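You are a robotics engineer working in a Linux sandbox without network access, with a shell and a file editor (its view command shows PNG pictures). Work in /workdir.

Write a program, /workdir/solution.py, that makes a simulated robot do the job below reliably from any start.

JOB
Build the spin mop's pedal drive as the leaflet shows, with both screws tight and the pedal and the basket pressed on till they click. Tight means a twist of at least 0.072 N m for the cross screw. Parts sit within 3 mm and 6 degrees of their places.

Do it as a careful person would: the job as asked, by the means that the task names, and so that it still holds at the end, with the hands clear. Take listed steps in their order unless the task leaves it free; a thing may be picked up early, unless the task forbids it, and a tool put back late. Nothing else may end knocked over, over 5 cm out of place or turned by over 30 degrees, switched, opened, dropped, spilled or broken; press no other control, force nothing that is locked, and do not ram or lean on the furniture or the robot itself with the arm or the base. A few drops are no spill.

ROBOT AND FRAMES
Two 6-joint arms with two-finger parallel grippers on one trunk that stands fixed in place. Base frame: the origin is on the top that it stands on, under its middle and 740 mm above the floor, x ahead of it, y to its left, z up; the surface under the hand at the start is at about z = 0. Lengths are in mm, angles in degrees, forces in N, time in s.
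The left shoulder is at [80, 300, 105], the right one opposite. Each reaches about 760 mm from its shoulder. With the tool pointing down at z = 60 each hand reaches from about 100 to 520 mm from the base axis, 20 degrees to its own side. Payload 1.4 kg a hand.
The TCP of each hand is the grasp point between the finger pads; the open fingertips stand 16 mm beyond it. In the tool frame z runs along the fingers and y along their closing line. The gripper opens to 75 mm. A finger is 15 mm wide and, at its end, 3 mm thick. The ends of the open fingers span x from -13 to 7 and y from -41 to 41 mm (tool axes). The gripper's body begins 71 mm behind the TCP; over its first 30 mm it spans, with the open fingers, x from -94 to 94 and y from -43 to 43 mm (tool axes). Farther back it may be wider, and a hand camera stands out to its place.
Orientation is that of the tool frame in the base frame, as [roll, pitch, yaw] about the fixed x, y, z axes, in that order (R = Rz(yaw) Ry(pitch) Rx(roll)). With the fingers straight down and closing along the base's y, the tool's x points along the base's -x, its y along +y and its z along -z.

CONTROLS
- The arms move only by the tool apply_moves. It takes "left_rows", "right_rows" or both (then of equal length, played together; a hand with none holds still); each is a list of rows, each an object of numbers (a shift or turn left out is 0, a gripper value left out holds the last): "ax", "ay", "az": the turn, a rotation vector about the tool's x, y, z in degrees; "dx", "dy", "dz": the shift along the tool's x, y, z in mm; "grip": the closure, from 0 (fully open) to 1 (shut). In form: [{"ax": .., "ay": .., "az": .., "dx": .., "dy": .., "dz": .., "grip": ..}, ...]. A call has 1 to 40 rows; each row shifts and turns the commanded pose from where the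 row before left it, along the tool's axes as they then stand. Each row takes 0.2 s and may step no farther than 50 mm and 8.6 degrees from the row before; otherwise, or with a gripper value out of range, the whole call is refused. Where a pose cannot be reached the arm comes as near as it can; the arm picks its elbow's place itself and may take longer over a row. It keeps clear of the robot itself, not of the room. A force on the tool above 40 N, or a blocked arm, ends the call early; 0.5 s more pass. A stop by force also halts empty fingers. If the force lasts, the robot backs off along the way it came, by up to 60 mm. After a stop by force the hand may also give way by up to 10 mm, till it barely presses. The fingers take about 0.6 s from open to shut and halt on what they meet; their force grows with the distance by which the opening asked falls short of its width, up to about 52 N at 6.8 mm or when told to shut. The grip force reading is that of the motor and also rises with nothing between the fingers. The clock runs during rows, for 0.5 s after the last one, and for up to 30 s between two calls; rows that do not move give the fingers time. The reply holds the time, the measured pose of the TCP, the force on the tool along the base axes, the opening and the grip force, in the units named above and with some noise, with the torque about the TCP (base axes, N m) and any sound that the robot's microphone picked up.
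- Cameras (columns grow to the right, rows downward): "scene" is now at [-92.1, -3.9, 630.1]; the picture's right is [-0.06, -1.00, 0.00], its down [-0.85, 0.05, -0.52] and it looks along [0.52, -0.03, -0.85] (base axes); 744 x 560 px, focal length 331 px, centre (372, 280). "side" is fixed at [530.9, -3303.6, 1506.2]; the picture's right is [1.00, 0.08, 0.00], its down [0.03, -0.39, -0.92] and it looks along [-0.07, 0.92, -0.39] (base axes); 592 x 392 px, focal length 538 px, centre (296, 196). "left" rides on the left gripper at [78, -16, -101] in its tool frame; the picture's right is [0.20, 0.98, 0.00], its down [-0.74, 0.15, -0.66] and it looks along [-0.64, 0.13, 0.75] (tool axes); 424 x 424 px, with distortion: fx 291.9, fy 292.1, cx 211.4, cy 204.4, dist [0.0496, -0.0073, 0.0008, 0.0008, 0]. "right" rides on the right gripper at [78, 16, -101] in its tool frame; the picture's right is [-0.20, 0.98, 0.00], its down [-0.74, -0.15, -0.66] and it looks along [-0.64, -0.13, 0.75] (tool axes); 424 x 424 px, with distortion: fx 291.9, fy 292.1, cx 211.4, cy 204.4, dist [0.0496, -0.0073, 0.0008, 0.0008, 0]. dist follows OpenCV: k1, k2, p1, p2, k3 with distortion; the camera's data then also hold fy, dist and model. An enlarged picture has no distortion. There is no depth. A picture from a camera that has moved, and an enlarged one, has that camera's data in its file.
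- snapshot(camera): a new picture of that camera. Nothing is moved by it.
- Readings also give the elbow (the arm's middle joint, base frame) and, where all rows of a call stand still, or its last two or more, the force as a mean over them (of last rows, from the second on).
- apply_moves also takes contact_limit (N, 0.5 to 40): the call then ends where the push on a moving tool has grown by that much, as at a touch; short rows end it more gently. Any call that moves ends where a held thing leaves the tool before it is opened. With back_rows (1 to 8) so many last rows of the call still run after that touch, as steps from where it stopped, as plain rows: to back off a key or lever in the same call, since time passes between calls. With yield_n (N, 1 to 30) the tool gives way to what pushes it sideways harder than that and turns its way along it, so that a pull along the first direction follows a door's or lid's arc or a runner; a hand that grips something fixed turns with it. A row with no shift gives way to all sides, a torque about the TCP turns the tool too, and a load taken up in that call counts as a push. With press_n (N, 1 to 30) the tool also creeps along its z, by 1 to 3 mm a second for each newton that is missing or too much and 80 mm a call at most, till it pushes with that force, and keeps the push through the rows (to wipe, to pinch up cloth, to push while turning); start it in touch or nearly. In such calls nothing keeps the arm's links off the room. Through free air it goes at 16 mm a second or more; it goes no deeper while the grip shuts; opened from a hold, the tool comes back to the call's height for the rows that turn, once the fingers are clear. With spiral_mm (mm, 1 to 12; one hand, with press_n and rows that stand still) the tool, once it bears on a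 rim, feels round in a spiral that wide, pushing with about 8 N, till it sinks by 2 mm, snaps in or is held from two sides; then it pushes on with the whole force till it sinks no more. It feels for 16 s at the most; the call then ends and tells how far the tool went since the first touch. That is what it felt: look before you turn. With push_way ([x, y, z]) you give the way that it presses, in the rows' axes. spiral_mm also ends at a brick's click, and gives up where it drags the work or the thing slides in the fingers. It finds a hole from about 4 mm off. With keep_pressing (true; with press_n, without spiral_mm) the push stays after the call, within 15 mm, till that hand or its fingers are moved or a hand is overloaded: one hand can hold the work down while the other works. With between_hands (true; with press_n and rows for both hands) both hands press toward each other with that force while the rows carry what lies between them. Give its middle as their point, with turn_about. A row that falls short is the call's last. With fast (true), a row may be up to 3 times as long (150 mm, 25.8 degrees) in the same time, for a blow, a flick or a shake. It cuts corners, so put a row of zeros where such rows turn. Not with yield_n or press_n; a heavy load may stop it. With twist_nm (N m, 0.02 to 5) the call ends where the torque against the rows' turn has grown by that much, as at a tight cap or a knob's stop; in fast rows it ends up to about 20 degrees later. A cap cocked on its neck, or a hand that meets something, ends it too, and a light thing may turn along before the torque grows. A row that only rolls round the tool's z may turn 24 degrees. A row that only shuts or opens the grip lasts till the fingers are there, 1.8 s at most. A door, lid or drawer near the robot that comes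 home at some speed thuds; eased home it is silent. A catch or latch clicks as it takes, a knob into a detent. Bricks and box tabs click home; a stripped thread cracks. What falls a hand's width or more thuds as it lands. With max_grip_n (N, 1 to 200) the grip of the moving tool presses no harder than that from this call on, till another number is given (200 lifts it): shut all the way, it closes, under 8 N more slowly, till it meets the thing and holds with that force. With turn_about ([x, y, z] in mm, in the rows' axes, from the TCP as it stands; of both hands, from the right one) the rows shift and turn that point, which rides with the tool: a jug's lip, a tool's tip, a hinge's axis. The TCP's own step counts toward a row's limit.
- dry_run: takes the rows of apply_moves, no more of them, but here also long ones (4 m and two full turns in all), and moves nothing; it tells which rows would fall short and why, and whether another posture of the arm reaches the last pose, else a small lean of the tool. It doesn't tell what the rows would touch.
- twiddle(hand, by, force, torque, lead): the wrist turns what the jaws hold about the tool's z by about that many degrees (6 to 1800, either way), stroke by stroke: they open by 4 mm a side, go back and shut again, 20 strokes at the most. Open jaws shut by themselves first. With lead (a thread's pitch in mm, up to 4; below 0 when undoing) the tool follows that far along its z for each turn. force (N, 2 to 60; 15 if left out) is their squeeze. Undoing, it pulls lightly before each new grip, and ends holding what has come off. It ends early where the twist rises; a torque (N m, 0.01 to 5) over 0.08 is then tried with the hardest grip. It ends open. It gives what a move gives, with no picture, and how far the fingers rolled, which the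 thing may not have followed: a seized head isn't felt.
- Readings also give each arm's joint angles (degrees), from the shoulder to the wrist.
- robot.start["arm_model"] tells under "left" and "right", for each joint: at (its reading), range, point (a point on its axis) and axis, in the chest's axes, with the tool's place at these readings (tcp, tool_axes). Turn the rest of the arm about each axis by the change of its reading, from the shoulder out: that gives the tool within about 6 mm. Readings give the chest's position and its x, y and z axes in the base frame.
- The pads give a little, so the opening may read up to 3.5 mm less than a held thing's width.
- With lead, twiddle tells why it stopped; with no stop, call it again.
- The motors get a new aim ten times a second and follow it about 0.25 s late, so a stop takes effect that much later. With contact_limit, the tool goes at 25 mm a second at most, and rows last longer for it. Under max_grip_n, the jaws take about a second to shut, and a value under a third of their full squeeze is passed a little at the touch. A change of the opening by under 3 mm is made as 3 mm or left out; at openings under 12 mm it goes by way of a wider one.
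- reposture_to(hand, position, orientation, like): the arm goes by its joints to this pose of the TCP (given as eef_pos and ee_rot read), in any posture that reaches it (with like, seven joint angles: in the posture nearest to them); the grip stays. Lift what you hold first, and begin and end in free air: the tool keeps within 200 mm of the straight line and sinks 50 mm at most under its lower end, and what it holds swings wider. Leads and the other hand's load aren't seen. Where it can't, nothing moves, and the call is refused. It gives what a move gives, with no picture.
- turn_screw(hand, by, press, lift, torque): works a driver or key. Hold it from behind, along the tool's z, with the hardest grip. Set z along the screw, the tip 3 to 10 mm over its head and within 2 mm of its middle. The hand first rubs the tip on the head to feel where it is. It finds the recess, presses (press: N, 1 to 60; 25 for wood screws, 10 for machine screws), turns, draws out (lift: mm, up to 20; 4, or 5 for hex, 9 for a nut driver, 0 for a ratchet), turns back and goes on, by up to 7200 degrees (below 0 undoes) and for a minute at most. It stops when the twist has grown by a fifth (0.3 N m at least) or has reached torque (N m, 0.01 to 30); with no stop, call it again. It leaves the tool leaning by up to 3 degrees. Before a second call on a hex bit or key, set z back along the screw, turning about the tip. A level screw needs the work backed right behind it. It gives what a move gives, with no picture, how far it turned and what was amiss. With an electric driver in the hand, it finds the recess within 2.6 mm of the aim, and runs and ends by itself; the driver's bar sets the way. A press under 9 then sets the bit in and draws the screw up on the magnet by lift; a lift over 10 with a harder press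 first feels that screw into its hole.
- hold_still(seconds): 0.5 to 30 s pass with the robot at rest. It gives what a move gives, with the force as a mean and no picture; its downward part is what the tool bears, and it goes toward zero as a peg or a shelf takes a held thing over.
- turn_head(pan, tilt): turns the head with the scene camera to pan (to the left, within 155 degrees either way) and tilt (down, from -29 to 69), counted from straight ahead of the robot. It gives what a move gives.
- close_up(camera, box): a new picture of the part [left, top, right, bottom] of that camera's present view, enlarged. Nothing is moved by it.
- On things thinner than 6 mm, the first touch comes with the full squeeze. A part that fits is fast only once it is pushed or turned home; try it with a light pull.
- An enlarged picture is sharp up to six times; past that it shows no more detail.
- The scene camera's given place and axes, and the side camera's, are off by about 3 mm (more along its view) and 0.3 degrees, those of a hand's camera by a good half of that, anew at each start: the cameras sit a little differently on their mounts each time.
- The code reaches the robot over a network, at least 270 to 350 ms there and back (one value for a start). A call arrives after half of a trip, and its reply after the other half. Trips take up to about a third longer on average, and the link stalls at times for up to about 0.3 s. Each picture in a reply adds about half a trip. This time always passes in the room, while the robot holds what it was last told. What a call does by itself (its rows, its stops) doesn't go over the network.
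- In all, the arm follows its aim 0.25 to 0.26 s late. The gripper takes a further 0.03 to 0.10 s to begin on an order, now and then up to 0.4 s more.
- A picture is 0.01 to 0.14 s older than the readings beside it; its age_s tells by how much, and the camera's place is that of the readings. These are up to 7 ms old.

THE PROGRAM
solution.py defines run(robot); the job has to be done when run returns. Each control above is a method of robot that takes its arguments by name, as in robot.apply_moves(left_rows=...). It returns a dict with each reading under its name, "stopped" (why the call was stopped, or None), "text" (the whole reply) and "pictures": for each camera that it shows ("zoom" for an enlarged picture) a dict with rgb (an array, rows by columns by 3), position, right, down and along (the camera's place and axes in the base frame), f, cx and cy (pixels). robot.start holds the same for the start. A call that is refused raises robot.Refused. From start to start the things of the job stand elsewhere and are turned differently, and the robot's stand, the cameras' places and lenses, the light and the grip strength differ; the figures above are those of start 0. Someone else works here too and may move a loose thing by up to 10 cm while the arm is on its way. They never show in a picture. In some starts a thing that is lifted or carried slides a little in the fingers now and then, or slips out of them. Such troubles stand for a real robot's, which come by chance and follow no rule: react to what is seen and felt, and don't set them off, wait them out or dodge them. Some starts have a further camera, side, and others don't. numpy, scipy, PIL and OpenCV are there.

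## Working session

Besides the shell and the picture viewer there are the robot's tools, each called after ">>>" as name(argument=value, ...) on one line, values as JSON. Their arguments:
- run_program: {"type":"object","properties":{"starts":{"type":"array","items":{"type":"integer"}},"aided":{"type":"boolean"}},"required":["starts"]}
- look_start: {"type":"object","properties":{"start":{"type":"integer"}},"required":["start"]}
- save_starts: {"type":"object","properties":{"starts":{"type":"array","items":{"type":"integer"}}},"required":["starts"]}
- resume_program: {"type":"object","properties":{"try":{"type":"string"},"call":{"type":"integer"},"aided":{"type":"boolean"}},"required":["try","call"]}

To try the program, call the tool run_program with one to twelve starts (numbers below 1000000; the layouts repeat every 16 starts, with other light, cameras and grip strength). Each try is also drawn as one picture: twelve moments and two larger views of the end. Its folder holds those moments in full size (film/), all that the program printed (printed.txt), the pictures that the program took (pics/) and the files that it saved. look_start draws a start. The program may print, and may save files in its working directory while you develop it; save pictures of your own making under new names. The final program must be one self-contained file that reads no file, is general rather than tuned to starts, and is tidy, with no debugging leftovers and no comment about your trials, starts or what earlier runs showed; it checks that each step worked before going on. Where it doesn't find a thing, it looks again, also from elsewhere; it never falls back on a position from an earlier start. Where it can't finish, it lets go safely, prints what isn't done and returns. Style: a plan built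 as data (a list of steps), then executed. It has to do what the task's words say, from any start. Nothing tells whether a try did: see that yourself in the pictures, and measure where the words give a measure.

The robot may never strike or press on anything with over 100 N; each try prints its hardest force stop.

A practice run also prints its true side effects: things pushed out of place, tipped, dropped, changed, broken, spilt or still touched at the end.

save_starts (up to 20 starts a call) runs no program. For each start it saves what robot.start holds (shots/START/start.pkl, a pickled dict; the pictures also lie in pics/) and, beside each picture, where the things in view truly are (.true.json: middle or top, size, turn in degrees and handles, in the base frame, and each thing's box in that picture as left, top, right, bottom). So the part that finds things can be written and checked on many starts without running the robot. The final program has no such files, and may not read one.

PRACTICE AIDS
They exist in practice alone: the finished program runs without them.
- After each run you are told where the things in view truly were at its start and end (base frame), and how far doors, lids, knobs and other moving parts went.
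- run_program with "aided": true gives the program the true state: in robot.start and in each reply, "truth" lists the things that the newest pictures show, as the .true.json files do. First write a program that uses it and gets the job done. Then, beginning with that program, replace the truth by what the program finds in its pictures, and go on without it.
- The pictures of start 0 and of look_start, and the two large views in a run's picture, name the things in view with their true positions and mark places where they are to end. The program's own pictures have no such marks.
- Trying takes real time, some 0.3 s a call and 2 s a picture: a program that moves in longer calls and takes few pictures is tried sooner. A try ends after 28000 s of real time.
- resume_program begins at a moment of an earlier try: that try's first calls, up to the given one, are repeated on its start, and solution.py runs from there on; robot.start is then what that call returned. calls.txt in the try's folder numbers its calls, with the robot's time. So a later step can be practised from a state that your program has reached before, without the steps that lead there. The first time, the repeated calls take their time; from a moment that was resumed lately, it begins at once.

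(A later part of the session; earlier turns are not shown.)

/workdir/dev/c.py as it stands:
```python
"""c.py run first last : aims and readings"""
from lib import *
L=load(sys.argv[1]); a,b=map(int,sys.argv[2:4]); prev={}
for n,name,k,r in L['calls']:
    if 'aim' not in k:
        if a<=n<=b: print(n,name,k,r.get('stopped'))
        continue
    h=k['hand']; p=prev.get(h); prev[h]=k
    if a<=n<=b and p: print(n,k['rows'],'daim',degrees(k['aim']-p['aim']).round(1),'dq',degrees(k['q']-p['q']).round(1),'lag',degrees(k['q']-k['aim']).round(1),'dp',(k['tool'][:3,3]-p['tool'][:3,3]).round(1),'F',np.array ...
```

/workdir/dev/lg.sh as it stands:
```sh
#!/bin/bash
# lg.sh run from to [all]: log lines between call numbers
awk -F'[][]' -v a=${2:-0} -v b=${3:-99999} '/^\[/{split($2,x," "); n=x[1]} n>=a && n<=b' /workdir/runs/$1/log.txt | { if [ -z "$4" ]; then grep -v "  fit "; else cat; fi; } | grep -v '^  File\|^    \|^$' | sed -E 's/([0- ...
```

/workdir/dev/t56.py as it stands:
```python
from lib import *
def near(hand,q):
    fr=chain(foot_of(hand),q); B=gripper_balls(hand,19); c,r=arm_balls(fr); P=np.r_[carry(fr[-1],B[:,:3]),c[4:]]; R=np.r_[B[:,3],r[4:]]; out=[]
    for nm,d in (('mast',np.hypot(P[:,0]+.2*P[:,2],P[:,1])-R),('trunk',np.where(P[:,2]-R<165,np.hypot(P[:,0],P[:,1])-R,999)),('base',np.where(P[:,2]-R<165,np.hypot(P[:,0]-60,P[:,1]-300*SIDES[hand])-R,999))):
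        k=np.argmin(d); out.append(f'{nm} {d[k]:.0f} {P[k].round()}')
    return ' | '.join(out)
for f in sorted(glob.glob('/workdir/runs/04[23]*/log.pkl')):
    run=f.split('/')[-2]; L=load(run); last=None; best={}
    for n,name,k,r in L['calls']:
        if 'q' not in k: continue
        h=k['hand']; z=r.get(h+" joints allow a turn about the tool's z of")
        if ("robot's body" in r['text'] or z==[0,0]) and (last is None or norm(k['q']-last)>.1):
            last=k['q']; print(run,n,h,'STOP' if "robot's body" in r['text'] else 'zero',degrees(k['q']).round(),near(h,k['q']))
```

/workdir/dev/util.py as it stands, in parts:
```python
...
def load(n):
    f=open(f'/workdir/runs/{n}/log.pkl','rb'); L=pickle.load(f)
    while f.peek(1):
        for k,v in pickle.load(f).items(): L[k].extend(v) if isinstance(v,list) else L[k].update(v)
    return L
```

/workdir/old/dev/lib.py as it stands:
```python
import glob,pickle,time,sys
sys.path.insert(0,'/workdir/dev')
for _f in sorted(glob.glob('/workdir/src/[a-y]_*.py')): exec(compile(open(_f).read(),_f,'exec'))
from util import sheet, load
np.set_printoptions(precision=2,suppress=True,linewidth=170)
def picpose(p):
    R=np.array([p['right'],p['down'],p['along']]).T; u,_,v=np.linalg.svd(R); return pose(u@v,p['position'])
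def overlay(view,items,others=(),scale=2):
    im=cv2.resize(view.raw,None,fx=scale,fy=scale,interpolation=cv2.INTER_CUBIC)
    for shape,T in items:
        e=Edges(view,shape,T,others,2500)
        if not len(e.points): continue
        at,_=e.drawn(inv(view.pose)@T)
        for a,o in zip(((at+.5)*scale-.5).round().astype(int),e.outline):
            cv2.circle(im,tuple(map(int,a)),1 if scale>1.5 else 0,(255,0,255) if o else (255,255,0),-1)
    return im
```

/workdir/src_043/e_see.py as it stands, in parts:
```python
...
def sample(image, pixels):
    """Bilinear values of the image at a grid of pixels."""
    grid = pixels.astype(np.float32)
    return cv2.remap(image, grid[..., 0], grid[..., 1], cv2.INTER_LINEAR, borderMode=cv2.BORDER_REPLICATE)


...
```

View /workdir/pics/a.png

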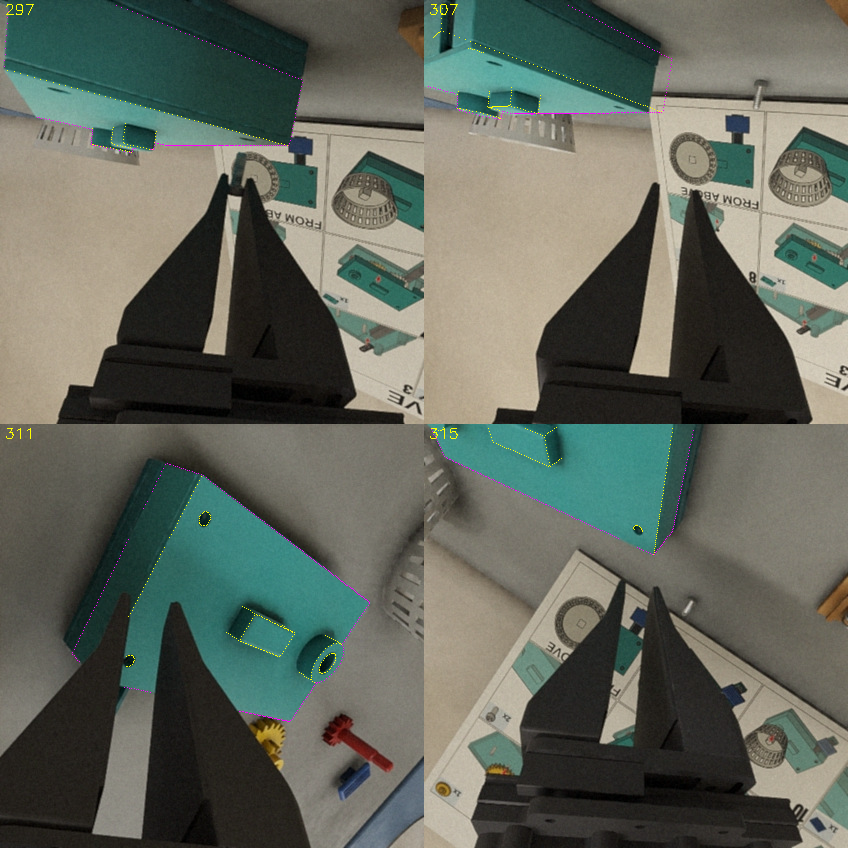

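```bash
cd /workdir && cat src/b_kin.py | sed -n 1,58p; python dev/t56.py 2>&1 | cut -c1-200 | head -40; grep -h "cpu" runs/04[23]*/log.txt | head -30
```

```text
# ---------------------------------------------------------------- the arms' kinematics
# Joints: base yaw, shoulder, elbow, wrist pitch, wrist swing, roll. All zero: upper arm up, forearm level, tool down.

SIDES = {"left": 1, "right": -1}
DOWN = np.diag([-1.0, 1.0, -1.0])
UPPER_ARM, FOREARM, WRIST_DROP = 264.0, np.array([245.0, 0.0, 60.0]), 74.0
WRIST_TO_TCP = np.array([-44.0, 0.0, -166.3])
LINKS = np.array([[0, 0, 105], [20, 0, 0], [0, 0, UPPER_ARM], FOREARM, [0, 0, -WRIST_DROP], [0, 0, 0]])
AXES = (2, 1, 1, 1, 0, 2)
LOWEST, HIGHEST = radians([-148, -88, -88, -178, -88, -118]), radians([148, 118, 85, -2, 88, 118])


def foot_of(hand):
    return shift(60, 300 * SIDES[hand])


def chain(foot, q):
    """The frames of the six joints and of the tool, for one posture or an array of them."""
    frames = [foot]
    for j in range(6):
        frames.append(frames[-1] @ pose(turn(AXES[j], q[..., j]), LINKS[j]))
    return frames[1:] + [frames[-1] @ pose(DOWN, WRIST_TO_TCP)]


def solve_joints(foot, tool):
    """The elbow-up posture for tool poses; not a number where they are too far away."""
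    local = inv(foot) @ tool
    R = local[..., :3, :3] @ DOWN
    wrist = local[..., :3, 3] - R @ WRIST_TO_TCP - LINKS[0]
    yaw = np.arctan2(wrist[..., 1], wrist[..., 0])
    M = turn(2, -yaw) @ R
    pitch = np.arctan2(M[..., 0, 2], M[..., 2, 2])
    out = np.hypot(wrist[..., 0], wrist[..., 1]) - LINKS[1, 0] + WRIST_DROP * sin(pitch)
    up = wrist[..., 2] + WRIST_DROP * cos(pitch)
    span = np.hypot(out, up)
    with np.errstate(invalid="ignore"):
        shoulder = np.arctan2(out, up) - np.arccos((UPPER_ARM ** 2 + span ** 2 - FOREARM @ FOREARM) / (2 * UPPER_ARM * span))
    elbow = wrap(np.arctan2(out - UPPER_ARM * sin(shoulder), up - UPPER_ARM * cos(shoulder))
                 - np.arctan2(FOREARM[0], FOREARM[2]) - shoulder)
    return np.stack([yaw, shoulder, elbow, pitch - shoulder - elbow, -np.arcsin(M[..., 1, 2].clip(-1, 1)),
                     np.arctan2(M[..., 1, 0], M[..., 1, 1])], -1)


def leeway(q):
    """How far postures stay from the joints' ends and from a stretched elbow; below zero where they cannot be had."""
    margins = np.concatenate([q - LOWEST, HIGHEST - q, q[..., 2:3] + radians(66)], -1)
    return np.nan_to_num(margins.min(-1), nan=-1.0)


def read_pose(reply, hand):
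    return pose(Rotation.from_euler("xyz", reply[hand + "_ee_rot"], degrees=True).as_matrix(), reply[hand + "_eef_pos"])


def picture_pose(picture):
    u, _, v = np.linalg.svd(np.array([picture["right"], picture["down"], picture["along"]], float).T)
    return pose(u @ v, picture["position"])


042_start19 480 right STOP [128. -14.  54. -27. -19.  44.] mast 83 [ -82. -119.  209.] | trunk 106 [ -75. -127.  161.] | base 83 [  24. -207.  117.]
043_start2 198 right zero [ 92.   5.  28. -30. -15.  71.] mast 50 [ 36. -29. 121.] | trunk 15 [ 47.  31. 199.] | base 213 [ 99. -73. 140.]
043_start2 206 right zero [ 89.   7.  36. -41. -14.  73.] mast 57 [ 49. -32.  86.] | trunk 28 [ 65.  26. 167.] | base 211 [113. -78. 103.]
043_start2 218 right zero [ 92.   5.  29. -31. -15.  72.] mast 51 [ 44.  -8. 120.] | trunk 15 [ 51. -25. 206.] | base 212 [101. -75. 138.]
043_start3 161 right STOP [133. -10.  47. -19. -17.  42.] mast 93 [-108. -119.  221.] | trunk 116 [ -11. -133.  130.] | base 91 [   7. -206.  140.]
043_start3 168 right STOP [130. -12.  52. -25. -20.  44.] mast 88 [ -91. -120.  208.] | trunk 112 [ -83. -130.  159.] | base 86 [  21. -205.  121.]
043_start3 173 right STOP [131. -13.  47. -17. -19.  43.] mast 88 [ -97. -119.  229.] | trunk 115 [ -87. -130.  182.] | base 86 [  17. -207.  147.]
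[481 951s] cpu 113.956427137
[236 461s] cpu 112.59640526599999
[342 600s] cpu 129.092457117
[1781 3419s] cpu 170.393433743
[396 578s] cpu 65.30673487 rss 272
[137 254s] cpu 42.553286209 rss 262
[303 457s] cpu 40.396462303 rss 255
[347 571s] cpu 69.576860903 rss 256
[576 951s] cpu 67.467973988 rss 247
[289 480s] cpu 45.655482765 rss 253
[177 301s] cpu 38.85591083 rss 248
[190 214s] cpu 46.074525298000005 rss 241
[287 481s] cpu 43.650385789 rss 255
[352 564s] cpu 51.850532877999996 rss 262
[131 187s] cpu 29.381904655 rss 248
[320 533s] cpu 44.54992974 rss 275
```

```bash
cd /workdir && for r in 042_start24 043_start14 043_start4 043_start2; do echo == $r; grep -h "stroke\|pinch\|creep" runs/$r/log.txt | sed -E 's/([0-9]\.[0-9]{1})[0-9]+/\1/g; s/  +/ /g; s/np.float64//g' | cut -c1-150 | head -56; done; grep -n "SCREW_LENGTH\b.*=\|SCREW_SHANK.*=" src/d_parts.py | head -3; grep -n -A6 "def screw_shape" src/d_parts.py
```

```text
== 042_start24
[450 878s] pinch -2.6 [-0.1 0.5 2.1] 8.2
[457 897s] stroke 4.3 (301, -87.0, [401.0, 93.0, 39.0])
[471 929s] pinch -2.6 [-0.5 0.6 2.3] 8.2
[478 948s] stroke 3.8 (86, -86.0, [400.0, 90.0, 38.0])
[495 990s] pinch -3.1 [-0.1 -0.0 2.7] 7.8
[501 1009s] stroke 3.3 (236, -87.0, [401.0, 90.0, 38.0])
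[517 1045s] pinch -3.1 [ 0.0 -0.4 2.6] 8.2
[521 1059s] stroke 2.8 (23, -87.0, [401.0, 89.0, 37.0])
[536 1103s] pinch -3.1 [0.0 0.2 2.3 ] 8.3
[541 1122s] stroke 2.3 (173, -88.0, [400.0, 89.0, 37.0])
[555 1154s] pinch -2.8 [-0.1 -0.5 2.3] 7.8
[559 1166s] stroke 1.9 (324, -88.0, [400.0, 89.0, 36.0])
[576 1204s] pinch -3.2 [-0.6 -0.8 2.5] 8.2
[580 1216s] stroke 1.4 (111, -88.0, [400.0, 89.0, 36.0])
[595 1248s] pinch -3.5 [-0.9 -0.7 3.1] 8.3
[609 1270s] stroke 0.9 (47, -88.0, [401.0, 88.0, 35.0])
[624 1303s] pinch -3.0 [ 0.3 -1. 2.5] 7.8
[648 1338s] stroke 0.4 (195, -90.0, [402.0, 86.0, 35.0])
[663 1369s] pinch -3.0 [-1.6 0.3 2.2] 8.2
[680 1398s] stroke 0.1 (76, -89.0, [400.0, 88.0, 34.0])
[704 1439s] pinch -2.5 [0.1 0.3 2.1] 8.3
[708 1452s] stroke 4.3 (11, -89.0, [332.0, 86.0, 39.0])
[722 1482s] pinch -2.5 [-0.1 0.0 2.3] 8.3
[726 1495s] stroke 3.8 (157, -88.0, [329.0, 88.0, 38.0])
[739 1522s] pinch -2.6 [-0.7 -0.3 2.1] 7.8
[743 1535s] stroke 3.3 (306, -89.0, [328.0, 90.0, 38.0])
[757 1565s] pinch -2.1 [-1.1 -0.0 1.7] 8.2
[763 1581s] stroke 2.8 (91, -89.0, [329.0, 92.0, 37.0])
[776 1610s] pinch -2.3 [ 0.5 -0.0 1.7] 8.3
[780 1623s] stroke 2.3 (237, -90.0, [330.0, 94.0, 37.0])
[796 1660s] pinch -1.5 [0.4 0.0 1.0] 8.3
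[800 1673s] stroke 1.9 (23, -90.0, [329.0, 95.0, 36.0])
[814 1704s] pinch -2.6 [-0.5 -0.2 2.1] 7.8
[818 1716s] stroke 1.4 (172, -90.0, [329.0, 95.0, 36.0])
[831 1745s] pinch -2.7 [-0.1 -0.0 2.3] 8.2
[845 1768s] stroke 0.9 (108, -91.0, [330.0, 95.0, 35.0])
[858 1796s] pinch -2.6 [-0.4 0.6 2.3] 8.3
[879 1826s] stroke 0.4 (258, -90.0, [330.0, 94.0, 35.0])
[893 1856s] pinch -2.8 [ 0.2 -0.0 2.3] 8.3
[910 1882s] stroke 0.1 (146, -90.0, [329.0, 95.0, 34.0])
== 043_start14
[239 418s] pinch -2.2 [ 1.3 -0.2 0.0] 8.4 [-2.1 1. 2.9]
[242 430s] stroke 216.0 miss [ 0.3 -1.5 0.4] bias [0. 0. 0.] [1.5 0.1 3.6] (155, -60.0, [379.0, 139.0, 39.0])
[243 433s] pinch -2.2 [ 0.0 -1.5 0.3] 7.7 [-0.3 -0.2 1.8]
[246 445s] stroke 432.0 miss [-0.7 0.4 0.4] bias [ 0.1 -0.7 0. ] [-1.1 0.2 3.1] (311, -67.0, [380.0, 137.0, 38.0])
[247 448s] pinch -2.2 [-0.7 -0.1 0.4] 7.7 [-1. 1.1 2.9]
[250 460s] stroke 648.0 miss [ 0.2 -0.5 0.5] bias [-0.2 -0.5 0. ] [-4.1 2.7 2. ] (199, -170.0, [380.0, 137.0, 38.0])
[251 463s] pinch -2.2 [ 0.5 -0.1 0.5] 7.7 [ 2.6 -0.3 3.2]
[254 475s] stroke 864.0 miss [0.2 0.8 0.3] bias [-0.0 -0.8 0. ] [-2.5 1.4 2.9] (25, 149.0, [379.0, 137.0, 38.0])
[255 477s] pinch -2.2 [-0.2 0.8 0.5] 7.9 [-0.8 2. 1.8]
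[258 490s] stroke 1080.0 miss [-0.6 1.6 0.8] bias [ 0.0 -0.3 0. ] [-5.4 1.8 1.6] (181, 137.0, [378.0, 140.0, 37.0])
[259 492s] pinch -2.2 [-0.8 1.8 0.6] 7.7 [0.5 0. 1.5]
[262 504s] stroke 1296.0 miss [2.2 1.2 7.2] bias [-0.3 0.4 0. ] [-2.2 1.4 5.2] (331, 132.0, [376.0, 139.0, 37.0])
[273 522s] pinch -1.6 [-0.7 0.2 -0.4] 7.7 [0.5 0.1 3. ]
[276 534s] stroke 1512.0 miss [-0.7 0.1 -0.0] bias [0.8 1.0 0. ] [-1.9 1.4 1.4] (118, 131.0, [377.0, 137.0, 36.0])
[277 536s] pinch -1.6 [-1.1 0.3 -0.2] 7.7 [-5.6 1.5 0.6]
[280 548s] stroke 1728.0 miss [0.2 0.6 0. ] bias [0.4 1.1 0. ] [-0.3 0.7 3.2] (271, 124.0, [376.0, 139.0, 36.0])
[281 551s] pinch -1.6 [-0.7 0.8 -0.0] 7.7 [-1.1 2.1 1.4]
[284 563s] stroke 1944.0 miss [-0.4 0.1 -0.1] bias [0.5 1.4 0. ] [-4.4 2.1 0.5] (62, 121.0, [376.0, 139.0, 35.0])
[285 565s] pinch -1.6 [-0.9 0.2 -0.1] 7.7 [-3.5 1.3 1.1]
[287 572s] creep 2160.0 0.0 (212, 119.0, [376.0, 138.0, 35.0])
[289 578s] stroke 2160.0 miss [-0.7 0.4 -0.2 ] bias [0.3 1.5 0. ] [-1.5 0.1 2.8] (212, 119.0, [376.0, 138.0, 35.0])
[290 581s] pinch -1.6 [-1.5 0.5 -0.2] 7.7 [-0.3 0.7 0.9]
[292 582s] creep 2168.0 0.0 (204, 120.0, [376.0, 137.0, 35.0])
[294 584s] creep 2176.0 0.0 (197, 119.0, [375.0, 137.0, 35.0])
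[296 586s] creep 2183.9 0.0 (189, 119.0, [375.0, 137.0, 35.0])
[298 588s] creep 2191.9 0.0 (182, 119.0, [375.0, 137.0, 35.0])
[300 590s] creep 2199.9 0.1 (174, 119.0, [375.0, 137.0, 35.0])
[302 592s] creep 2207.9 0.0 (166, 119.0, [375.0, 138.0, 35.0])
[304 593s] creep 2215.9 0.0 (158, 119.0, [375.0, 138.0, 35.0])
[306 595s] creep 2223.9 0.1 (151, 118.0, [374.0, 138.0, 35.0])
[308 597s] creep 2231.9 0.1 (143, 118.0, [374.0, 139.0, 35.0])
[310 599s] creep 2239.9 0.0 (135, 118.0, [374.0, 139.0, 35.0])
[312 601s] creep 2247.9 0.0 (128, 118.0, [374.0, 139.0, 35.0])
[314 603s] creep 2255.9 0.0 (120, 118.0, [374.0, 139.0, 35.0])
[316 605s] creep 2263.9 0.0 (113, 117.0, [374.0, 139.0, 35.0])
[318 607s] creep 2271.9 0.0 (105, 117.0, [374.0, 139.0, 35.0])
[320 609s] creep 2279.9 0.0 (97, 117.0, [374.0, 139.0, 35.0])
[322 611s] creep 2287.9 0.0 (89, 117.0, [374.0, 139.0, 35.0])
[324 613s] creep 2295.9 0.0 (81, 117.0, [375.0, 139.0, 35.0])
[326 615s] creep 2303.9 0.0 (73, 117.0, [375.0, 139.0, 35.0])
[328 617s] creep 2311.9 0.0 (65, 117.0, [375.0, 139.0, 35.0])
[330 619s] creep 2319.9 0.0 (57, 117.0, [375.0, 139.0, 35.0])
[332 621s] creep 2327.9 0.0 (49, 117.0, [376.0, 139.0, 34.0])
[334 623s] creep 2335.9 0.0 (42, 117.0, [376.0, 139.0, 34.0])
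[336 625s] creep 2343.9 0.0 (34, 117.0, [376.0, 139.0, 34.0])
[338 626s] creep 2351.9 0.0 (26, 117.0, [377.0, 139.0, 34.0])
[340 629s] creep 2359.9 0.0 (18, 117.0, [377.0, 139.0, 34.0])
[342 631s] creep 2367.9 0.0 (9, 118.0, [378.0, 140.0, 34.0])
[344 633s] creep 2375.9 0.0 (1, 118.0, [378.0, 139.0, 34.0])
[346 639s] stroke 2375.9 miss [ 0.7 -0.2 0.0] bias [-0.0 1.7 0. ] [-2.4 0.7 1.9] (1, 118.0, [378.0, 139.0, 34.0])
[347 642s] pinch -1.6 [ 0.4 0.0 -0.0] 7.7 [-3.6 1.2 0.1]
[349 643s] creep 2383.9 0.0 (353, 118.0, [379.0, 139.0, 34.0])
[351 644s] creep 2391.9 0.0 (345, 118.0, [379.0, 139.0, 34.0])
[353 646s] creep 2399.9 0.0 (337, 118.0, [379.0, 140.0, 34.0])
[355 648s] creep 2407.9 0.1 (330, 118.0, [379.0, 140.0, 34.0])
[357 650s] creep 2415.9 0.0 (321, 118.0, [379.0, 140.0, 34.0])
== 043_start4
== 043_start2
9:SCREW_SHANK, SCREW_LENGTH, SCREW_LYING, SPRING_ON_REST = 14.0, 18.0, radians(80), 11.6
81:def screw_shape():
82-    return Shape([cone(0, 0, 1.45, 2.45, 0, 0.8, 16), cone(0, 0, 2.45, 2.45, 0.8, SCREW_SHANK, 16),
83-                  cone(0, 0, 4.62, 4.62, SCREW_SHANK, 17, 20), cone(0, 0, 4.62, 3.73, 17, SCREW_LENGTH, 20)], None, 0.5,
84-                 hole(0, 0, SCREW_LENGTH, 2.96))
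85-
86-
87-def block_shape():
```

```bash
cd /workdir && sed -n '/with the fingers/,/with the screwdriver/p' src_042/n_screw.py | tail -n +3 | head -90; python dev/c.py 042_start24 459 478 | cut -c1-200; python dev/c.py 043_start14 234 252 | cut -c1-200
```

```text
    PITCH, RECESS, TIGHT = 0.8, 2.5, 0.13

    def follow_turn(self, camera, screw):
        """Finds the assembly anew, which may have turned along with a screw, and gives that clockwise turn."""
        cover, about = screw.root, pose(at=screw.middle)
        before = cover.kind.resting(cover.pose)
        view = self.picture(camera, cover.middle, cover.kind.shape.radius + 20)
        starts = about @ spin(-radians(np.r_[0:28:2.5, -2.5])) @ inv(about) @ before
        found = self.fitted(view, cover, starts, 8, doubt([3, 3, 1.5], [0.7, 0.7, 3]))
        if found.merit > self.GOOD and found.share > 0.12:
            cover.put(found.pose)
        return -wrap(yaw_of(cover.pose) - yaw_of(before))

    # ------------------------------------------------------------ with the fingers

    def pinch_head(self, arm, step, turned):
        """Lets the open fingers down on the cover around the screw's head, and shuts them."""
        tool = pose(turned, carry(self.things[step.host].pose, [*step.seat[:2], COVER_TOP])) @ pose(at=-FINGERTIP)
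        arm.settle(tool, FINGERTIP, within=1.0)
        height = arm.sink(raised(tool, -5), FINGERTIP, 1.0) - 5
        arm.relax()
        arm.set_fingers(0, arm.grasp.force)
        say('pinch', height, carry(inv(tool) @ arm.pose, FINGERTIP) - FINGERTIP, arm.width)

    def twirl(self, arm, screw, angles, berth):
        """Turns the pinched screw clockwise through the angles, and draws it back towards its berth meanwhile.
        Near the end it turns a little at a time. Tells whether the screw is down."""
        at, start = carry(arm.pose, FINGERTIP), arm.pose
        ways = at + np.outer(angles / angles[-1], np.r_[np.clip(berth - screw.middle[:2], -3, 3), 0])
        path = arm.joints_for(pose(turn(2, -angles), ways) @ pose(at=-at) @ start)
        feed = self.PITCH * angles[0] / (2 * pi)
        while len(path):
            rows = min(len(path), max(4, int((screw.place[2, 3] - SCREW_HOME - 1.2) / feed)))
            arm.follow(path[:rows], free=False)
            path, screw.place = path[rows:], raised(screw.place, -rows * feed)
            gap = screw.place[2, 3] - SCREW_HOME
            if gap < 0.2 or gap < 1.2 and self.follow_turn(arm.hand, screw) > radians(5):
                say('down', gap)
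                return True
        return False

    def run_down(self, step):
        """Turns a standing screw with the fingertips, stroke by stroke, till its head is at the cover."""
        screw, cover = self.things[step.part], self.things[step.host]
        goals, berth = cover.kind.resting(cover.pose) @ self.seats(step), screw.middle[:2]
        hold = cheapest(self.best_hold(arm, screw, twirling(swing), np.array([1000 / swing]), goals, step.lift)
                        for arm in self.arms.values() for swing in (108, 102, 96, 84, 66, 45))
        if hold.arm is None:
            raise Trouble(f"no hand can turn {screw.name}")
        arm, swing = hold.arm, hold.grasp.swings[0]
        turns = (hold.goal @ spin(radians(np.arange(swing, -swing - 1, -6))) @ hold.tool)[:, :3, :3]

        def above(height):
            return arm.joints_for(pose(turns, carry(cover.pose, [*step.seat[:2], COVER_TOP + height])) @ pose(at=-FINGERTIP))

        self.travel(arm, above(step.lift)[0], 20)
        arm.grasp, misses = hold.grasp, 0
        self.see(arm, cover, 8)
        while misses < 4:
            back = above(14)
            arm.follow(back[np.argmin(np.abs(back[:, 5] - arm.q[5]))::-1])
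            self.follow_turn(arm.hand, screw)
            self.pinch_head(arm, step, turns[0])
            misses = 0 if arm.grips else misses + 1
            down = arm.grips and self.twirl(arm, screw, radians(6) * np.arange(1, len(turns)), berth)
            arm.relax()
            arm.set_fingers(20)
            arm.rise(10)
            arm.refresh()
            say('stroke', screw.place[2, 3] - SCREW_HOME, tru(self, arm.hand, screw))
            if down:
                self.follow_turn(arm.hand, screw)
                return arm.rise(15)
        raise Trouble(f"the fingers miss the head of {screw.name}")

    def is_down(self, step):
        """Whether the screw's head is seen close over the cover."""
        screw, cover = self.things[step.part], self.things[step.host]
        for view in self.looks_at(screw, (35, 62)):
            starts = cover.pose @ shift(*step.seat[:2], SCREW_HOME + np.array([0, 2, 4]))
            if self.sight_rider(view, screw, starts, 3, doubt([0.3, 0.3, 2], 1)):
                say('gap', screw.place[:3, 3] - [*step.seat[:2], SCREW_HOME])
                screw.place = shift(*step.seat[:2], max(screw.place[2, 3], SCREW_HOME))
                break
        return screw.place[2, 3] < SCREW_HOME + 1.5

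    # ------------------------------------------------------------ with the screwdriver
459 37 daim [ 12.    1.5  -3.    5.2   1.1 204.3] dq [ 12.2   1.2  -3.2   4.9   1.1 203.9] lag [ 0.2  0.7 -0.2  0.  -0.  -0.4] dp [0.  2.1 6.3] F [2. 0. 0.] w 20.0
461 7 daim [ 0.2  0.6 -0.2  0.1 -1.  -0.4] dq [ 0.   0.   0.  -0.1 -1.2  0.1] lag [ 0.   0.1  0.1 -0.1 -0.3  0. ] dp [-1.3 -3.3  0.8] F [ 2. -1.  1.] w 20.0
462 3 daim [ 0.   1.2  0.  -0.2 -0.3  0.1] dq [ 0.   0.9 -0.1  0.  -0.  -0. ] lag [ 0.  -0.2 -0.   0.2  0.  -0.1] dp [-0.4  0.1 -5.4] F [-3.  1. -2.] w 20.0
463 3 daim [-0.   0.9  0.  -0.   0.   0. ] dq [ 0.   0.5  0.  -0.2  0.  -0. ] lag [ 0.  -0.6  0.  -0.   0.  -0.1] dp [ 0.3  0.2 -3.4] F [-2.  1.  1.] w 20.0
464 3 daim [-0.   0.9 -0.   0.1 -0.   0. ] dq [-0.   1.   0.1  0.2  0.1  0. ] lag [ 0.  -0.5  0.1  0.1  0.1 -0.1] dp [-1.5  0.9 -6.8] F [-3.  2. -0.] w 20.0
465 3 daim [ 0.   0.3 -0.  -0.1 -0.  -0. ] dq [ 0.   0.   0.  -0.1 -0.   0.1] lag [ 0.  -0.7  0.1  0.1  0.1 -0.1] dp [ 0.1 -0.1 -0.3] F [-2.  2. -0.] w 20.0
466 3 daim [-0.   0.3 -0.   0.   0.  -0. ] dq [-0.1  0.1 -0.1  0.   0.  -0. ] lag [-0.  -1.   0.1  0.1  0.1 -0.1] dp [ 0.2 -0.1 -0.1] F [-0. -0.  3.] w 20.0
467 3 daim [ 0.   0.3  0.  -0.  -0.   0. ] dq [ 0.   0.3 -0.5  0.5  0.  -0. ] lag [-0.  -0.9 -0.4  0.6  0.1 -0.1] dp [ 0.1  0.  -0.1] F [-2.  1.  2.] w 20.0
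468 3 daim [-0.   0.2  0.2 -0.1 -0.   0. ] dq [ 0.  -0.1  0.1 -0.1  0.   0.1] lag [-0.  -1.2 -0.5  0.6  0.2 -0. ] dp [ 0.   0.1 -0. ] F [ 2. -2.  3.] w 20.0
469 3 daim [-0.   0.2 -0.   0.  -0.  -0. ] dq [-0.   0.1 -0.2  0.2 -0.  -0.1] lag [-0.  -1.4 -0.6  0.7  0.2 -0.1] dp [ 0.  -0.1  0.1] F [-2.  2.  4.] w 20.0
470 1 daim [-0.  -1.5 -0.7  0.7  0.2 -0.1] dq [-0.  -0.1 -0.   0.1 -0.   0. ] lag [-0.   0.1  0.   0.1 -0.   0. ] dp [-0.1  0.1  0.4] F [-1.  1.  2.] w 20.2
471 1 daim [0. 0. 0. 0. 0. 0.] dq [ 0.1 -0.1  0.1 -0.2 -0.1  0. ] lag [ 0.1  0.   0.1 -0.1 -0.1  0. ] dp [ 0.  -0.2 -0.1] F [-1.  0.  0.] w 8.2
472 36 daim [ -12.6   -4.3    5.6   -7.3   -0.  -203.6] dq [ -12.8   -3.4    5.    -6.9    0.9 -202.9] lag [-0.1  0.9 -0.5  0.2  0.8  0.7] dp [ 1.5  0.2 -0.4] F [ 4. -3.  0.] w 8.2
473 1 daim [-0.1  0.8 -0.5  0.3  0.8  0.7] dq [-0.1  0.1 -0.   0.   0.2  0.1] lag [-0.1  0.2  0.  -0.   0.2  0. ] dp [ 0.   0.2 -0.1] F [-2.  2.  0.] w 8.2
474 1 daim [0. 0. 0. 0. 0. 0.] dq [-0.  -0.  -0.1  0.  -0.  -0.1] lag [-0.1  0.2 -0.1  0.   0.2 -0. ] dp [ 0.2 -0.5  0.4] F [-2.  2. -2.] w 20.2
475 3 daim [ 0. -2.  0.  0.  0.  0.] dq [ 0.1 -1.3  0.  -0.  -0.2 -0. ] lag [-0.   0.9 -0.  -0.   0.  -0. ] dp [ 0.5 -1.1  8.2] F [ 2.  0. -1.] w 20.2
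476 3 daim [ 0.  -0.1  0.   0.   0.   0. ] dq [ 0. -0.  0. -0. -0. -0.] lag [-0.   1.  -0.  -0.   0.  -0.1] dp [-0.  0.  0.] F [ 1. -1. -0.] w 20.2
477 3 daim [ 0.  -0.1  0.   0.   0.   0. ] dq [-0.   0.  -0.   0.2  0.  -0.1] lag [-0.1  1.1 -0.   0.2  0.  -0.1] dp [-0.4  0.4  0. ] F [-1.  0. -1.] w 20.2
478 3 daim [ 0.  -0.1  0.   0.   0.   0. ] dq [ 0.2 -0.4 -0.1 -0.2 -0.1 -0.1] lag [ 0.2  0.9 -0.1 -0.  -0.1 -0.2] dp [ 0.8 -0.9  2.6] F [-1. -2. -1.] w 20.2
234 3 daim [-0.   1.3  0.1 -0.2 -0.7  0.1] dq [-0.   0.5 -0.1 -0.6 -0.2  0. ] lag [-0.1 -0.7  0.  -0.2  0.2  0. ] dp [ 2.  -1.3 -2.4] F [-1. -0.  1.] w 19.4
235 3 daim [ 0.   0.9  0.   0.3  0.1 -0. ] dq [-0.1  0.8  0.2  0.1  0.  -0. ] lag [-0.2 -0.8  0.2 -0.4  0.1  0. ] dp [-1.7  0.5 -5.5] F [-1.  0.  1.] w 19.4
236 3 daim [ 0.   0.9 -0.1 -0.  -0.   0. ] dq [0.  0.8 0.1 0.1 0.  0.1] lag [-0.2 -0.9  0.3 -0.2  0.1  0.1] dp [-1.3  0.5 -5.1] F [-1. -0.  1.] w 19.4
237 3 daim [-0.   0.7 -0.  -0.1 -0.  -0. ] dq [-0.1  0.4 -0.2  0.2  0.   0. ] lag [-0.3 -1.3  0.1  0.   0.2  0.1] dp [-0.1 -0.1 -1.4] F [-3.  2.  3.] w 19.4
238 3 daim [ 0.1  0.5  0.1 -0.1 -0.  -0. ] dq [ 0.2  0.4 -0.6  0.6 -0.  -0. ] lag [-0.1 -1.5 -0.5  0.7  0.1  0.1] dp [ 0.2  0.2 -0.1] F [-3.  0.  4.] w 19.4
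239 1 daim [0. 0. 0. 0. 0. 0.] dq [ 0.   0.  -0.1 -0.3 -0.1 -0. ] lag [-0.1 -1.4 -0.6  0.4  0.   0.1] dp [ 1.3 -0.6  0.1] F [-2.  1.  3.] w 8.4
240 27 daim [ -13.9   -0.2   -2.8   -0.1    1.6 -202.8] dq [ -13.8    1.5   -2.    -0.1    1.6 -202.6] lag [0.  0.3 0.2 0.4 0.1 0.3] dp [-0.3  0.7  0.5] F [-0.  2. -0.] w 8.1
241 23 daim [ 13.6  -0.7   2.8  -0.1  -0.9 202.5] dq [ 13.6  -2.1   2.8  -0.5  -1.3 202.3] lag [ 0.1 -1.2  0.2 -0.  -0.2  0.1] dp [-0.7 -0.3 -0.1] F [2. 0. 4.] w 20.0
243 1 daim [0. 0. 0. 0. 0. 0.] dq [-0.   0.1 -0.1  0.1 -0.  -0.2] lag [ 0.1 -1.1  0.1  0.1 -0.3 -0. ] dp [-0.3 -0.  -0.1] F [-0. -0.  2.] w 7.7
244 27 daim [ -13.3    0.8   -3.1    0.8    0.8 -203.4] dq [ -13.2    2.7   -3.8    0.7    0.7 -202.8] lag [ 0.2  0.7 -0.5  0.  -0.3  0.6] dp [ 4.6 -0.6  0.2] F [ 4. -2.  3.] w 7.7
245 23 daim [ 13.6  -1.    3.4  -0.9  -0.8 203. ] dq [ 13.4  -3.    4.1  -1.   -0.5 202.6] lag [-0.1 -1.2  0.2 -0.   0.   0.2] dp [-4.6  2.8 -0.2] F [-1.  0.  3.] w 19.8
247 1 daim [0. 0. 0. 0. 0. 0.] dq [-0.   0.  -0.  -0.1 -0.2 -0.3] lag [-0.1 -1.2  0.2 -0.1 -0.2 -0.1] dp [-0.1 -0.6 -0. ] F [-1.  1.  3.] w 7.7
248 27 daim [ -13.8    0.9   -3.3    1.1    0.7 -203. ] dq [ -13.7    2.6   -3.6    1.2    0.5 -202.3] lag [-0.   0.5 -0.1  0.  -0.4  0.7] dp [ 1.  -2.9 -0. ] F [-0.  0. -1.] w 7.7
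249 23 daim [ 13.8  -0.7   3.   -1.   -0.7 203. ] dq [ 13.7  -2.3   3.2  -0.9  -0.5 202.3] lag [-0.1 -1.1  0.1  0.1 -0.2  0. ] dp [0.  2.4 0.2] F [-4.  3.  2.] w 19.8
251 1 daim [0. 0. 0. 0. 0. 0.] dq [ 0.1  0.2 -0.3  0.3 -0.1  0.1] lag [-0.  -0.9 -0.2  0.4 -0.3  0.1] dp [ 0.4  0.4 -0. ] F [ 3. -0.  3.] w 7.7
252 27 daim [ -13.7    0.7   -3.     0.7    0.7 -202.9] dq [ -13.8    2.2   -2.9    0.9    0.4 -202.3] lag [-0.1  0.5 -0.1  0.5 -0.6  0.7] dp [-1.3 -2.5 -0.2] F [ 3. -2. -0.] w 7.7
```

```bash
cd /workdir && cat > dev/t60.py <<'E'
from lib import *
for run in ('042_start24','043_start14','043_start3','043_start4','043_start2'):
    L=load(run); F=[f for f in L['fits'] if f['name']=='cover' and len(f['starts'])==13]
    if not F: continue
    M=np.array([f['merit'] for f in F]); m=np.minimum(M[:,0],M[:,1]); print(run,len(F),'low:',[(f['n'],f['cam'][0],round(a,2),round(s,2)) for f,a,s in zip(F,m,M[:,2]) if a<.78][:30],'min share',M[:,2].min())
E
python dev/t60.py | sed 's/np.float64//g; s/np.float32//g' | cut -c1-900; sed -n '/^class Fit/,/^def locate/p' src/e_see.py | head -90; sed -n '/^def locate/,$p' src/e_see.py
```

```text
042_start24 163 low: [(834, 'l', (0.61), (0.66)), (868, 'l', (0.71), (0.67)), (903, 'l', (0.72), (0.66))] min share 0.287215411558669
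043_start14 88 low: [(250, 'l', (0.18), (0.33)), (254, 'l', (0.09), (0.34)), (258, 'l', (0.08), (0.36)), (262, 'l', (0.07), (0.35)), (267, 'l', (0.06), (0.36)), (276, 'l', (0.04), (0.35)), (280, 'l', (0.06), (0.34)), (284, 'l', (0.05), (0.32)), (287, 'l', (0.03), (0.32)), (289, 'l', (0.05), (0.31)), (292, 'l', (0.01), (0.31)), (294, 'l', (0.02), (0.31)), (296, 'l', (0.02), (0.35)), (298, 'l', (0.02), (0.31)), (300, 'l', (0.01), (0.31)), (302, 'l', (0.02), (0.31)), (304, 'l', (0.03), (0.3)), (306, 'l', (0.03), (0.31)), (308, 'l', (0.03), (0.3)), (310, 'l', (0.05), (0.3)), (312, 'l', (0.03), (0.36)), (314, 'l', (0.04), (0.42)), (316, 'l', (0.03), (0.47)), (318, 'l', (0.0), (0.55)), (320, 'l', (0.01), (0.57)), (322, 'l', (0.03), (0.48)), (324, 'l', (0.01), (0.54)), (326, 'l', (0.01), (0.66)), (328, 'l', (0.06), (0.63)), (330, 'l', (0.01), (0.46))] min share 0.23823109843081314
class Fit:
    """A shape fitted to a picture: its pose, the share of its outline and of all its edges that the picture
    bears out, the share of them that is in sight, and the information on the pose."""
    view: View
    pose: np.ndarray
    outline: float = 0.0
    edges: float = 0.0
    share: float = 0.0
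    information: np.ndarray = field(default_factory=lambda: np.zeros((6, 6)))

    def __post_init__(self):
        self.local = inv(self.view.pose) @ self.pose
        self.merit = (self.outline + self.edges) / 2

    def covariance(self, shape):
        """The doubt of the pose, with that which flaws of the shape add, most of all to its distance."""
        depth = (inv(self.local)[:3, 3] - shape.centre) * shape.flaw / shape.radius
        flaws = np.diag(np.r_[[0.1] * 3, [shape.flaw / shape.radius] * 3] ** 2) + np.pad(np.outer(depth, depth), (0, 3))
        return np.linalg.inv(self.information + np.diag(doubt(100, 60) ** -2)) + flaws


def stiffness_of(shape, T, spread, axes):
    """The information on a twist of the shape at T, given the doubt of its middle along and about the axes."""
    into = adjoint(pose(axes.T @ T[:3, :3]) @ pose(at=-shape.centre))
    return into.T @ np.diag(1 / spread ** 2) @ into


def fit(view, shape, start, spread, reach, others=(), axes=np.eye(3)):
    """Refines a pose on the edges. 'spread' is the start's doubt along and about the axes;
    'reach' is how far, in mm, the edges are sought at first."""
    stiffness, T = stiffness_of(shape, start, spread, axes), start
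    for stage, share in enumerate((1, 0.7, 0.45, 0.25, 0.12, 0, 0)):
        if stage in (0, 2, 5):
            edges = Edges(view, shape, T, others)
            if len(edges.points) < 12:
                return Fit(view, start)
        local = inv(view.pose) @ T
        pixels = max(2.5, min(45, share * reach * view.f / max(carry(local, shape.centre)[2], 50)))
        found, normal, weight = edges.search(local, pixels)
        trust = min(1, 150 / len(weight)) / (0.15 * pixels) ** 2
        for narrow in (1.6, 1.0, 0.7):
            H, push, miss = edges.terms(inv(view.pose) @ T, found, normal, weight * trust, narrow * pixels)
            T = T @ from_twist(np.linalg.solve(H + stiffness, push - stiffness @ to_twist(inv(start) @ T)))
    borne = (np.abs(miss) < 1.3) & (weight > 0.03)
    outline = (borne & (weight > 0.05))[edges.outline].mean() if edges.outline.sum() > 12 else borne.mean()
    return Fit(view, T, outline, borne.mean(), edges.share, H)


def sweep(view, shape, T, reach, others=(), level=True):
    """Slides the shape's edges over the picture by up to 'reach' mm. Gives the best score and the pose there,
    at the same height or, if not 'level', at the same distance."""
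    edges = Edges(view, shape, T, others, 250)
    if len(edges.points) < 12:
        return 0.0, T
    local = inv(view.pose) @ T
    middle = carry(local, shape.centre)
    scale = 2 ** (np.round(2 * np.log2(min(1, max(middle[2], 50) / (view.f * shape.grain * 0.8)))) / 2)
    at, normal = edges.drawn(local)
    at = ((at + 0.5) * scale - 0.5).round().astype(int)
    low, span = at.min(0), int(reach * view.f / max(middle[2], 50) * scale) + 1
    template = np.zeros((*(at.max(0) - low + 1)[::-1], 4), np.float32)
    nx, ny = normal.T
    np.add.at(template, tuple((at - low).T[::-1]), np.c_[nx * nx - ny * ny, 2 * nx * ny, normal * edges.outline[:, None]])
    window = cv2.warpAffine(view.features(shape.colour, scale), np.float32([[1, 0, span - low[0]], [0, 1, span - low[1]]]),
                            (template.shape[1] + 2 * span, template.shape[0] + 2 * span), flags=cv2.INTER_NEAREST)
    _, score, _, best = cv2.minMaxLoc(cv2.matchTemplate(window, template, cv2.TM_CCORR) / len(at))
    pixel, centre = view.pixel(middle) + (np.array(best) - span) / scale, carry(T, shape.centre)
    there = view.on_level(pixel, centre[2]) if level else view.pose[:3, 3] + view.rays(pixel) * middle[2]
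    return score, pose(at=there - centre) @ T


def locate(view, shape, starts, reach, spread, others=(), axes=np.eye(3), level=True):
def locate(view, shape, starts, reach, spread, others=(), axes=np.eye(3), level=True):
    """The best fit of a shape from several start poses, each of which may be off by 'reach' mm."""
    swept = sorted((sweep(view, shape, T, reach, others, level) for T in starts), key=lambda s: -s[0])
    if reach > 15:
        near = carry(swept[0][1], shape.centre)
        swept = [sweep(view, shape, pose(at=near - carry(T, shape.centre)) @ T, 0.3 * shape.radius + 3, others, level) for T in starts]
        swept.sort(key=lambda s: -s[0])
    fits = [fit(view, shape, T, spread, 1.5 * shape.grain + 0.03 * shape.radius, others, axes) for T in [starts[0]] + [T for _, T in swept[:3]]]
    return max(fits, key=lambda f: f.merit * min(1, 0.5 + f.share / 0.3) + 0.02 * (f is fits[0]))
```

```bash
cd /workdir && dev/lg.sh 043_start14 357 600 | sed 's/np.float64//g' | cut -c1-130 | awk 'NR<22 || NR%4==0' | head -60
```

```text
[357 650s] creep 2415.99 0.09 (321, 118.0, [379.0, 140.0, 34.0])
[359 652s] creep 2423.99 0.06 (313, 118.0, [379.0, 140.0, 34.0])
[361 654s] creep 2431.99 0.08 (306, 118.0, [379.0, 140.0, 34.0])
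[363 655s] creep 2439.99 0.07 (298, 118.0, [379.0, 140.0, 34.0])
[365 657s] creep 2447.99 0.07 (290, 118.0, [379.0, 140.0, 34.0])
[367 659s] creep 2455.99 0.12 (281, 118.0, [379.0, 140.0, 34.0])
[369 661s] creep 2463.99 0.06 (274, 118.0, [379.0, 139.0, 34.0])
[371 663s] creep 2471.99 0.06 (266, 118.0, [379.0, 139.0, 34.0])
[373 665s] creep 2479.99 0.09 (257, 118.0, [379.0, 139.0, 34.0])
[375 667s] creep 2487.99 0.04 (250, 118.0, [379.0, 139.0, 34.0])
[377 669s] creep 2495.99 0.07 (243, 117.0, [379.0, 138.0, 34.0])
[379 670s] creep 2503.99 0.04 (234, 117.0, [379.0, 137.0, 34.0])
[381 672s] creep 2511.99 0.08 (226, 118.0, [379.0, 137.0, 34.0])
[383 674s] creep 2519.99 0.05 (218, 118.0, [379.0, 137.0, 34.0])
[385 676s] creep 2527.99 0.08 (210, 118.0, [379.0, 137.0, 34.0])
[387 678s] creep 2535.99 0.10 (202, 118.0, [379.0, 137.0, 34.0])
[389 680s] creep 2543.99 0.08 (195, 117.0, [379.0, 137.0, 34.0])
[391 682s] creep 2551.99 0.06 (188, 116.0, [378.0, 137.0, 34.0])
[393 684s] creep 2559.99 0.08 (181, 116.0, [378.0, 137.0, 34.0])
[395 686s] creep 2567.99 0.13 (174, 115.0, [377.0, 138.0, 34.0])
[397 687s] creep 2575.99 0.07 (171, 111.0, [375.0, 138.0, 34.0])
[403 698s] stroke 2591.99 miss [-0.26 0.59 -0.05] bias [0.34 1.62 0. ] [-2.4 0.6 0.7] (168, 100.0, [379.0, 136.0, 34.0])
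[410 705s] creep 2615.99 0.13 (167, 78.0, [376.0, 137.0, 34.0])
[418 713s] creep 2647.99 0.11 (167, 69.0, [375.0, 139.0, 34.0])
[426 720s] creep 2679.99 0.13 (166, 67.0, [372.0, 140.0, 34.0])
[431 727s] TROUBLE the left arm was stopped: stopped in row 1 (left hand): the held thing left the tool; the commanded pose is now
[462 764s] screwdriver direct inf relay 14.27
[499 825s] pick short 0.45 miss [ 0.08 0.67 -0.37]
[528 878s] pick short 0.00 miss [0.66 0.57 0.41]
[540 899s] bit 0.77 [-0.48 1.02 0.05]
[556 922s] bit 0.83 [ 0. 2.21 -2.49]
[565 933s] bit 0.85 [ 0. 0.87 -0.39]
[576 951s] TIME CAP
```

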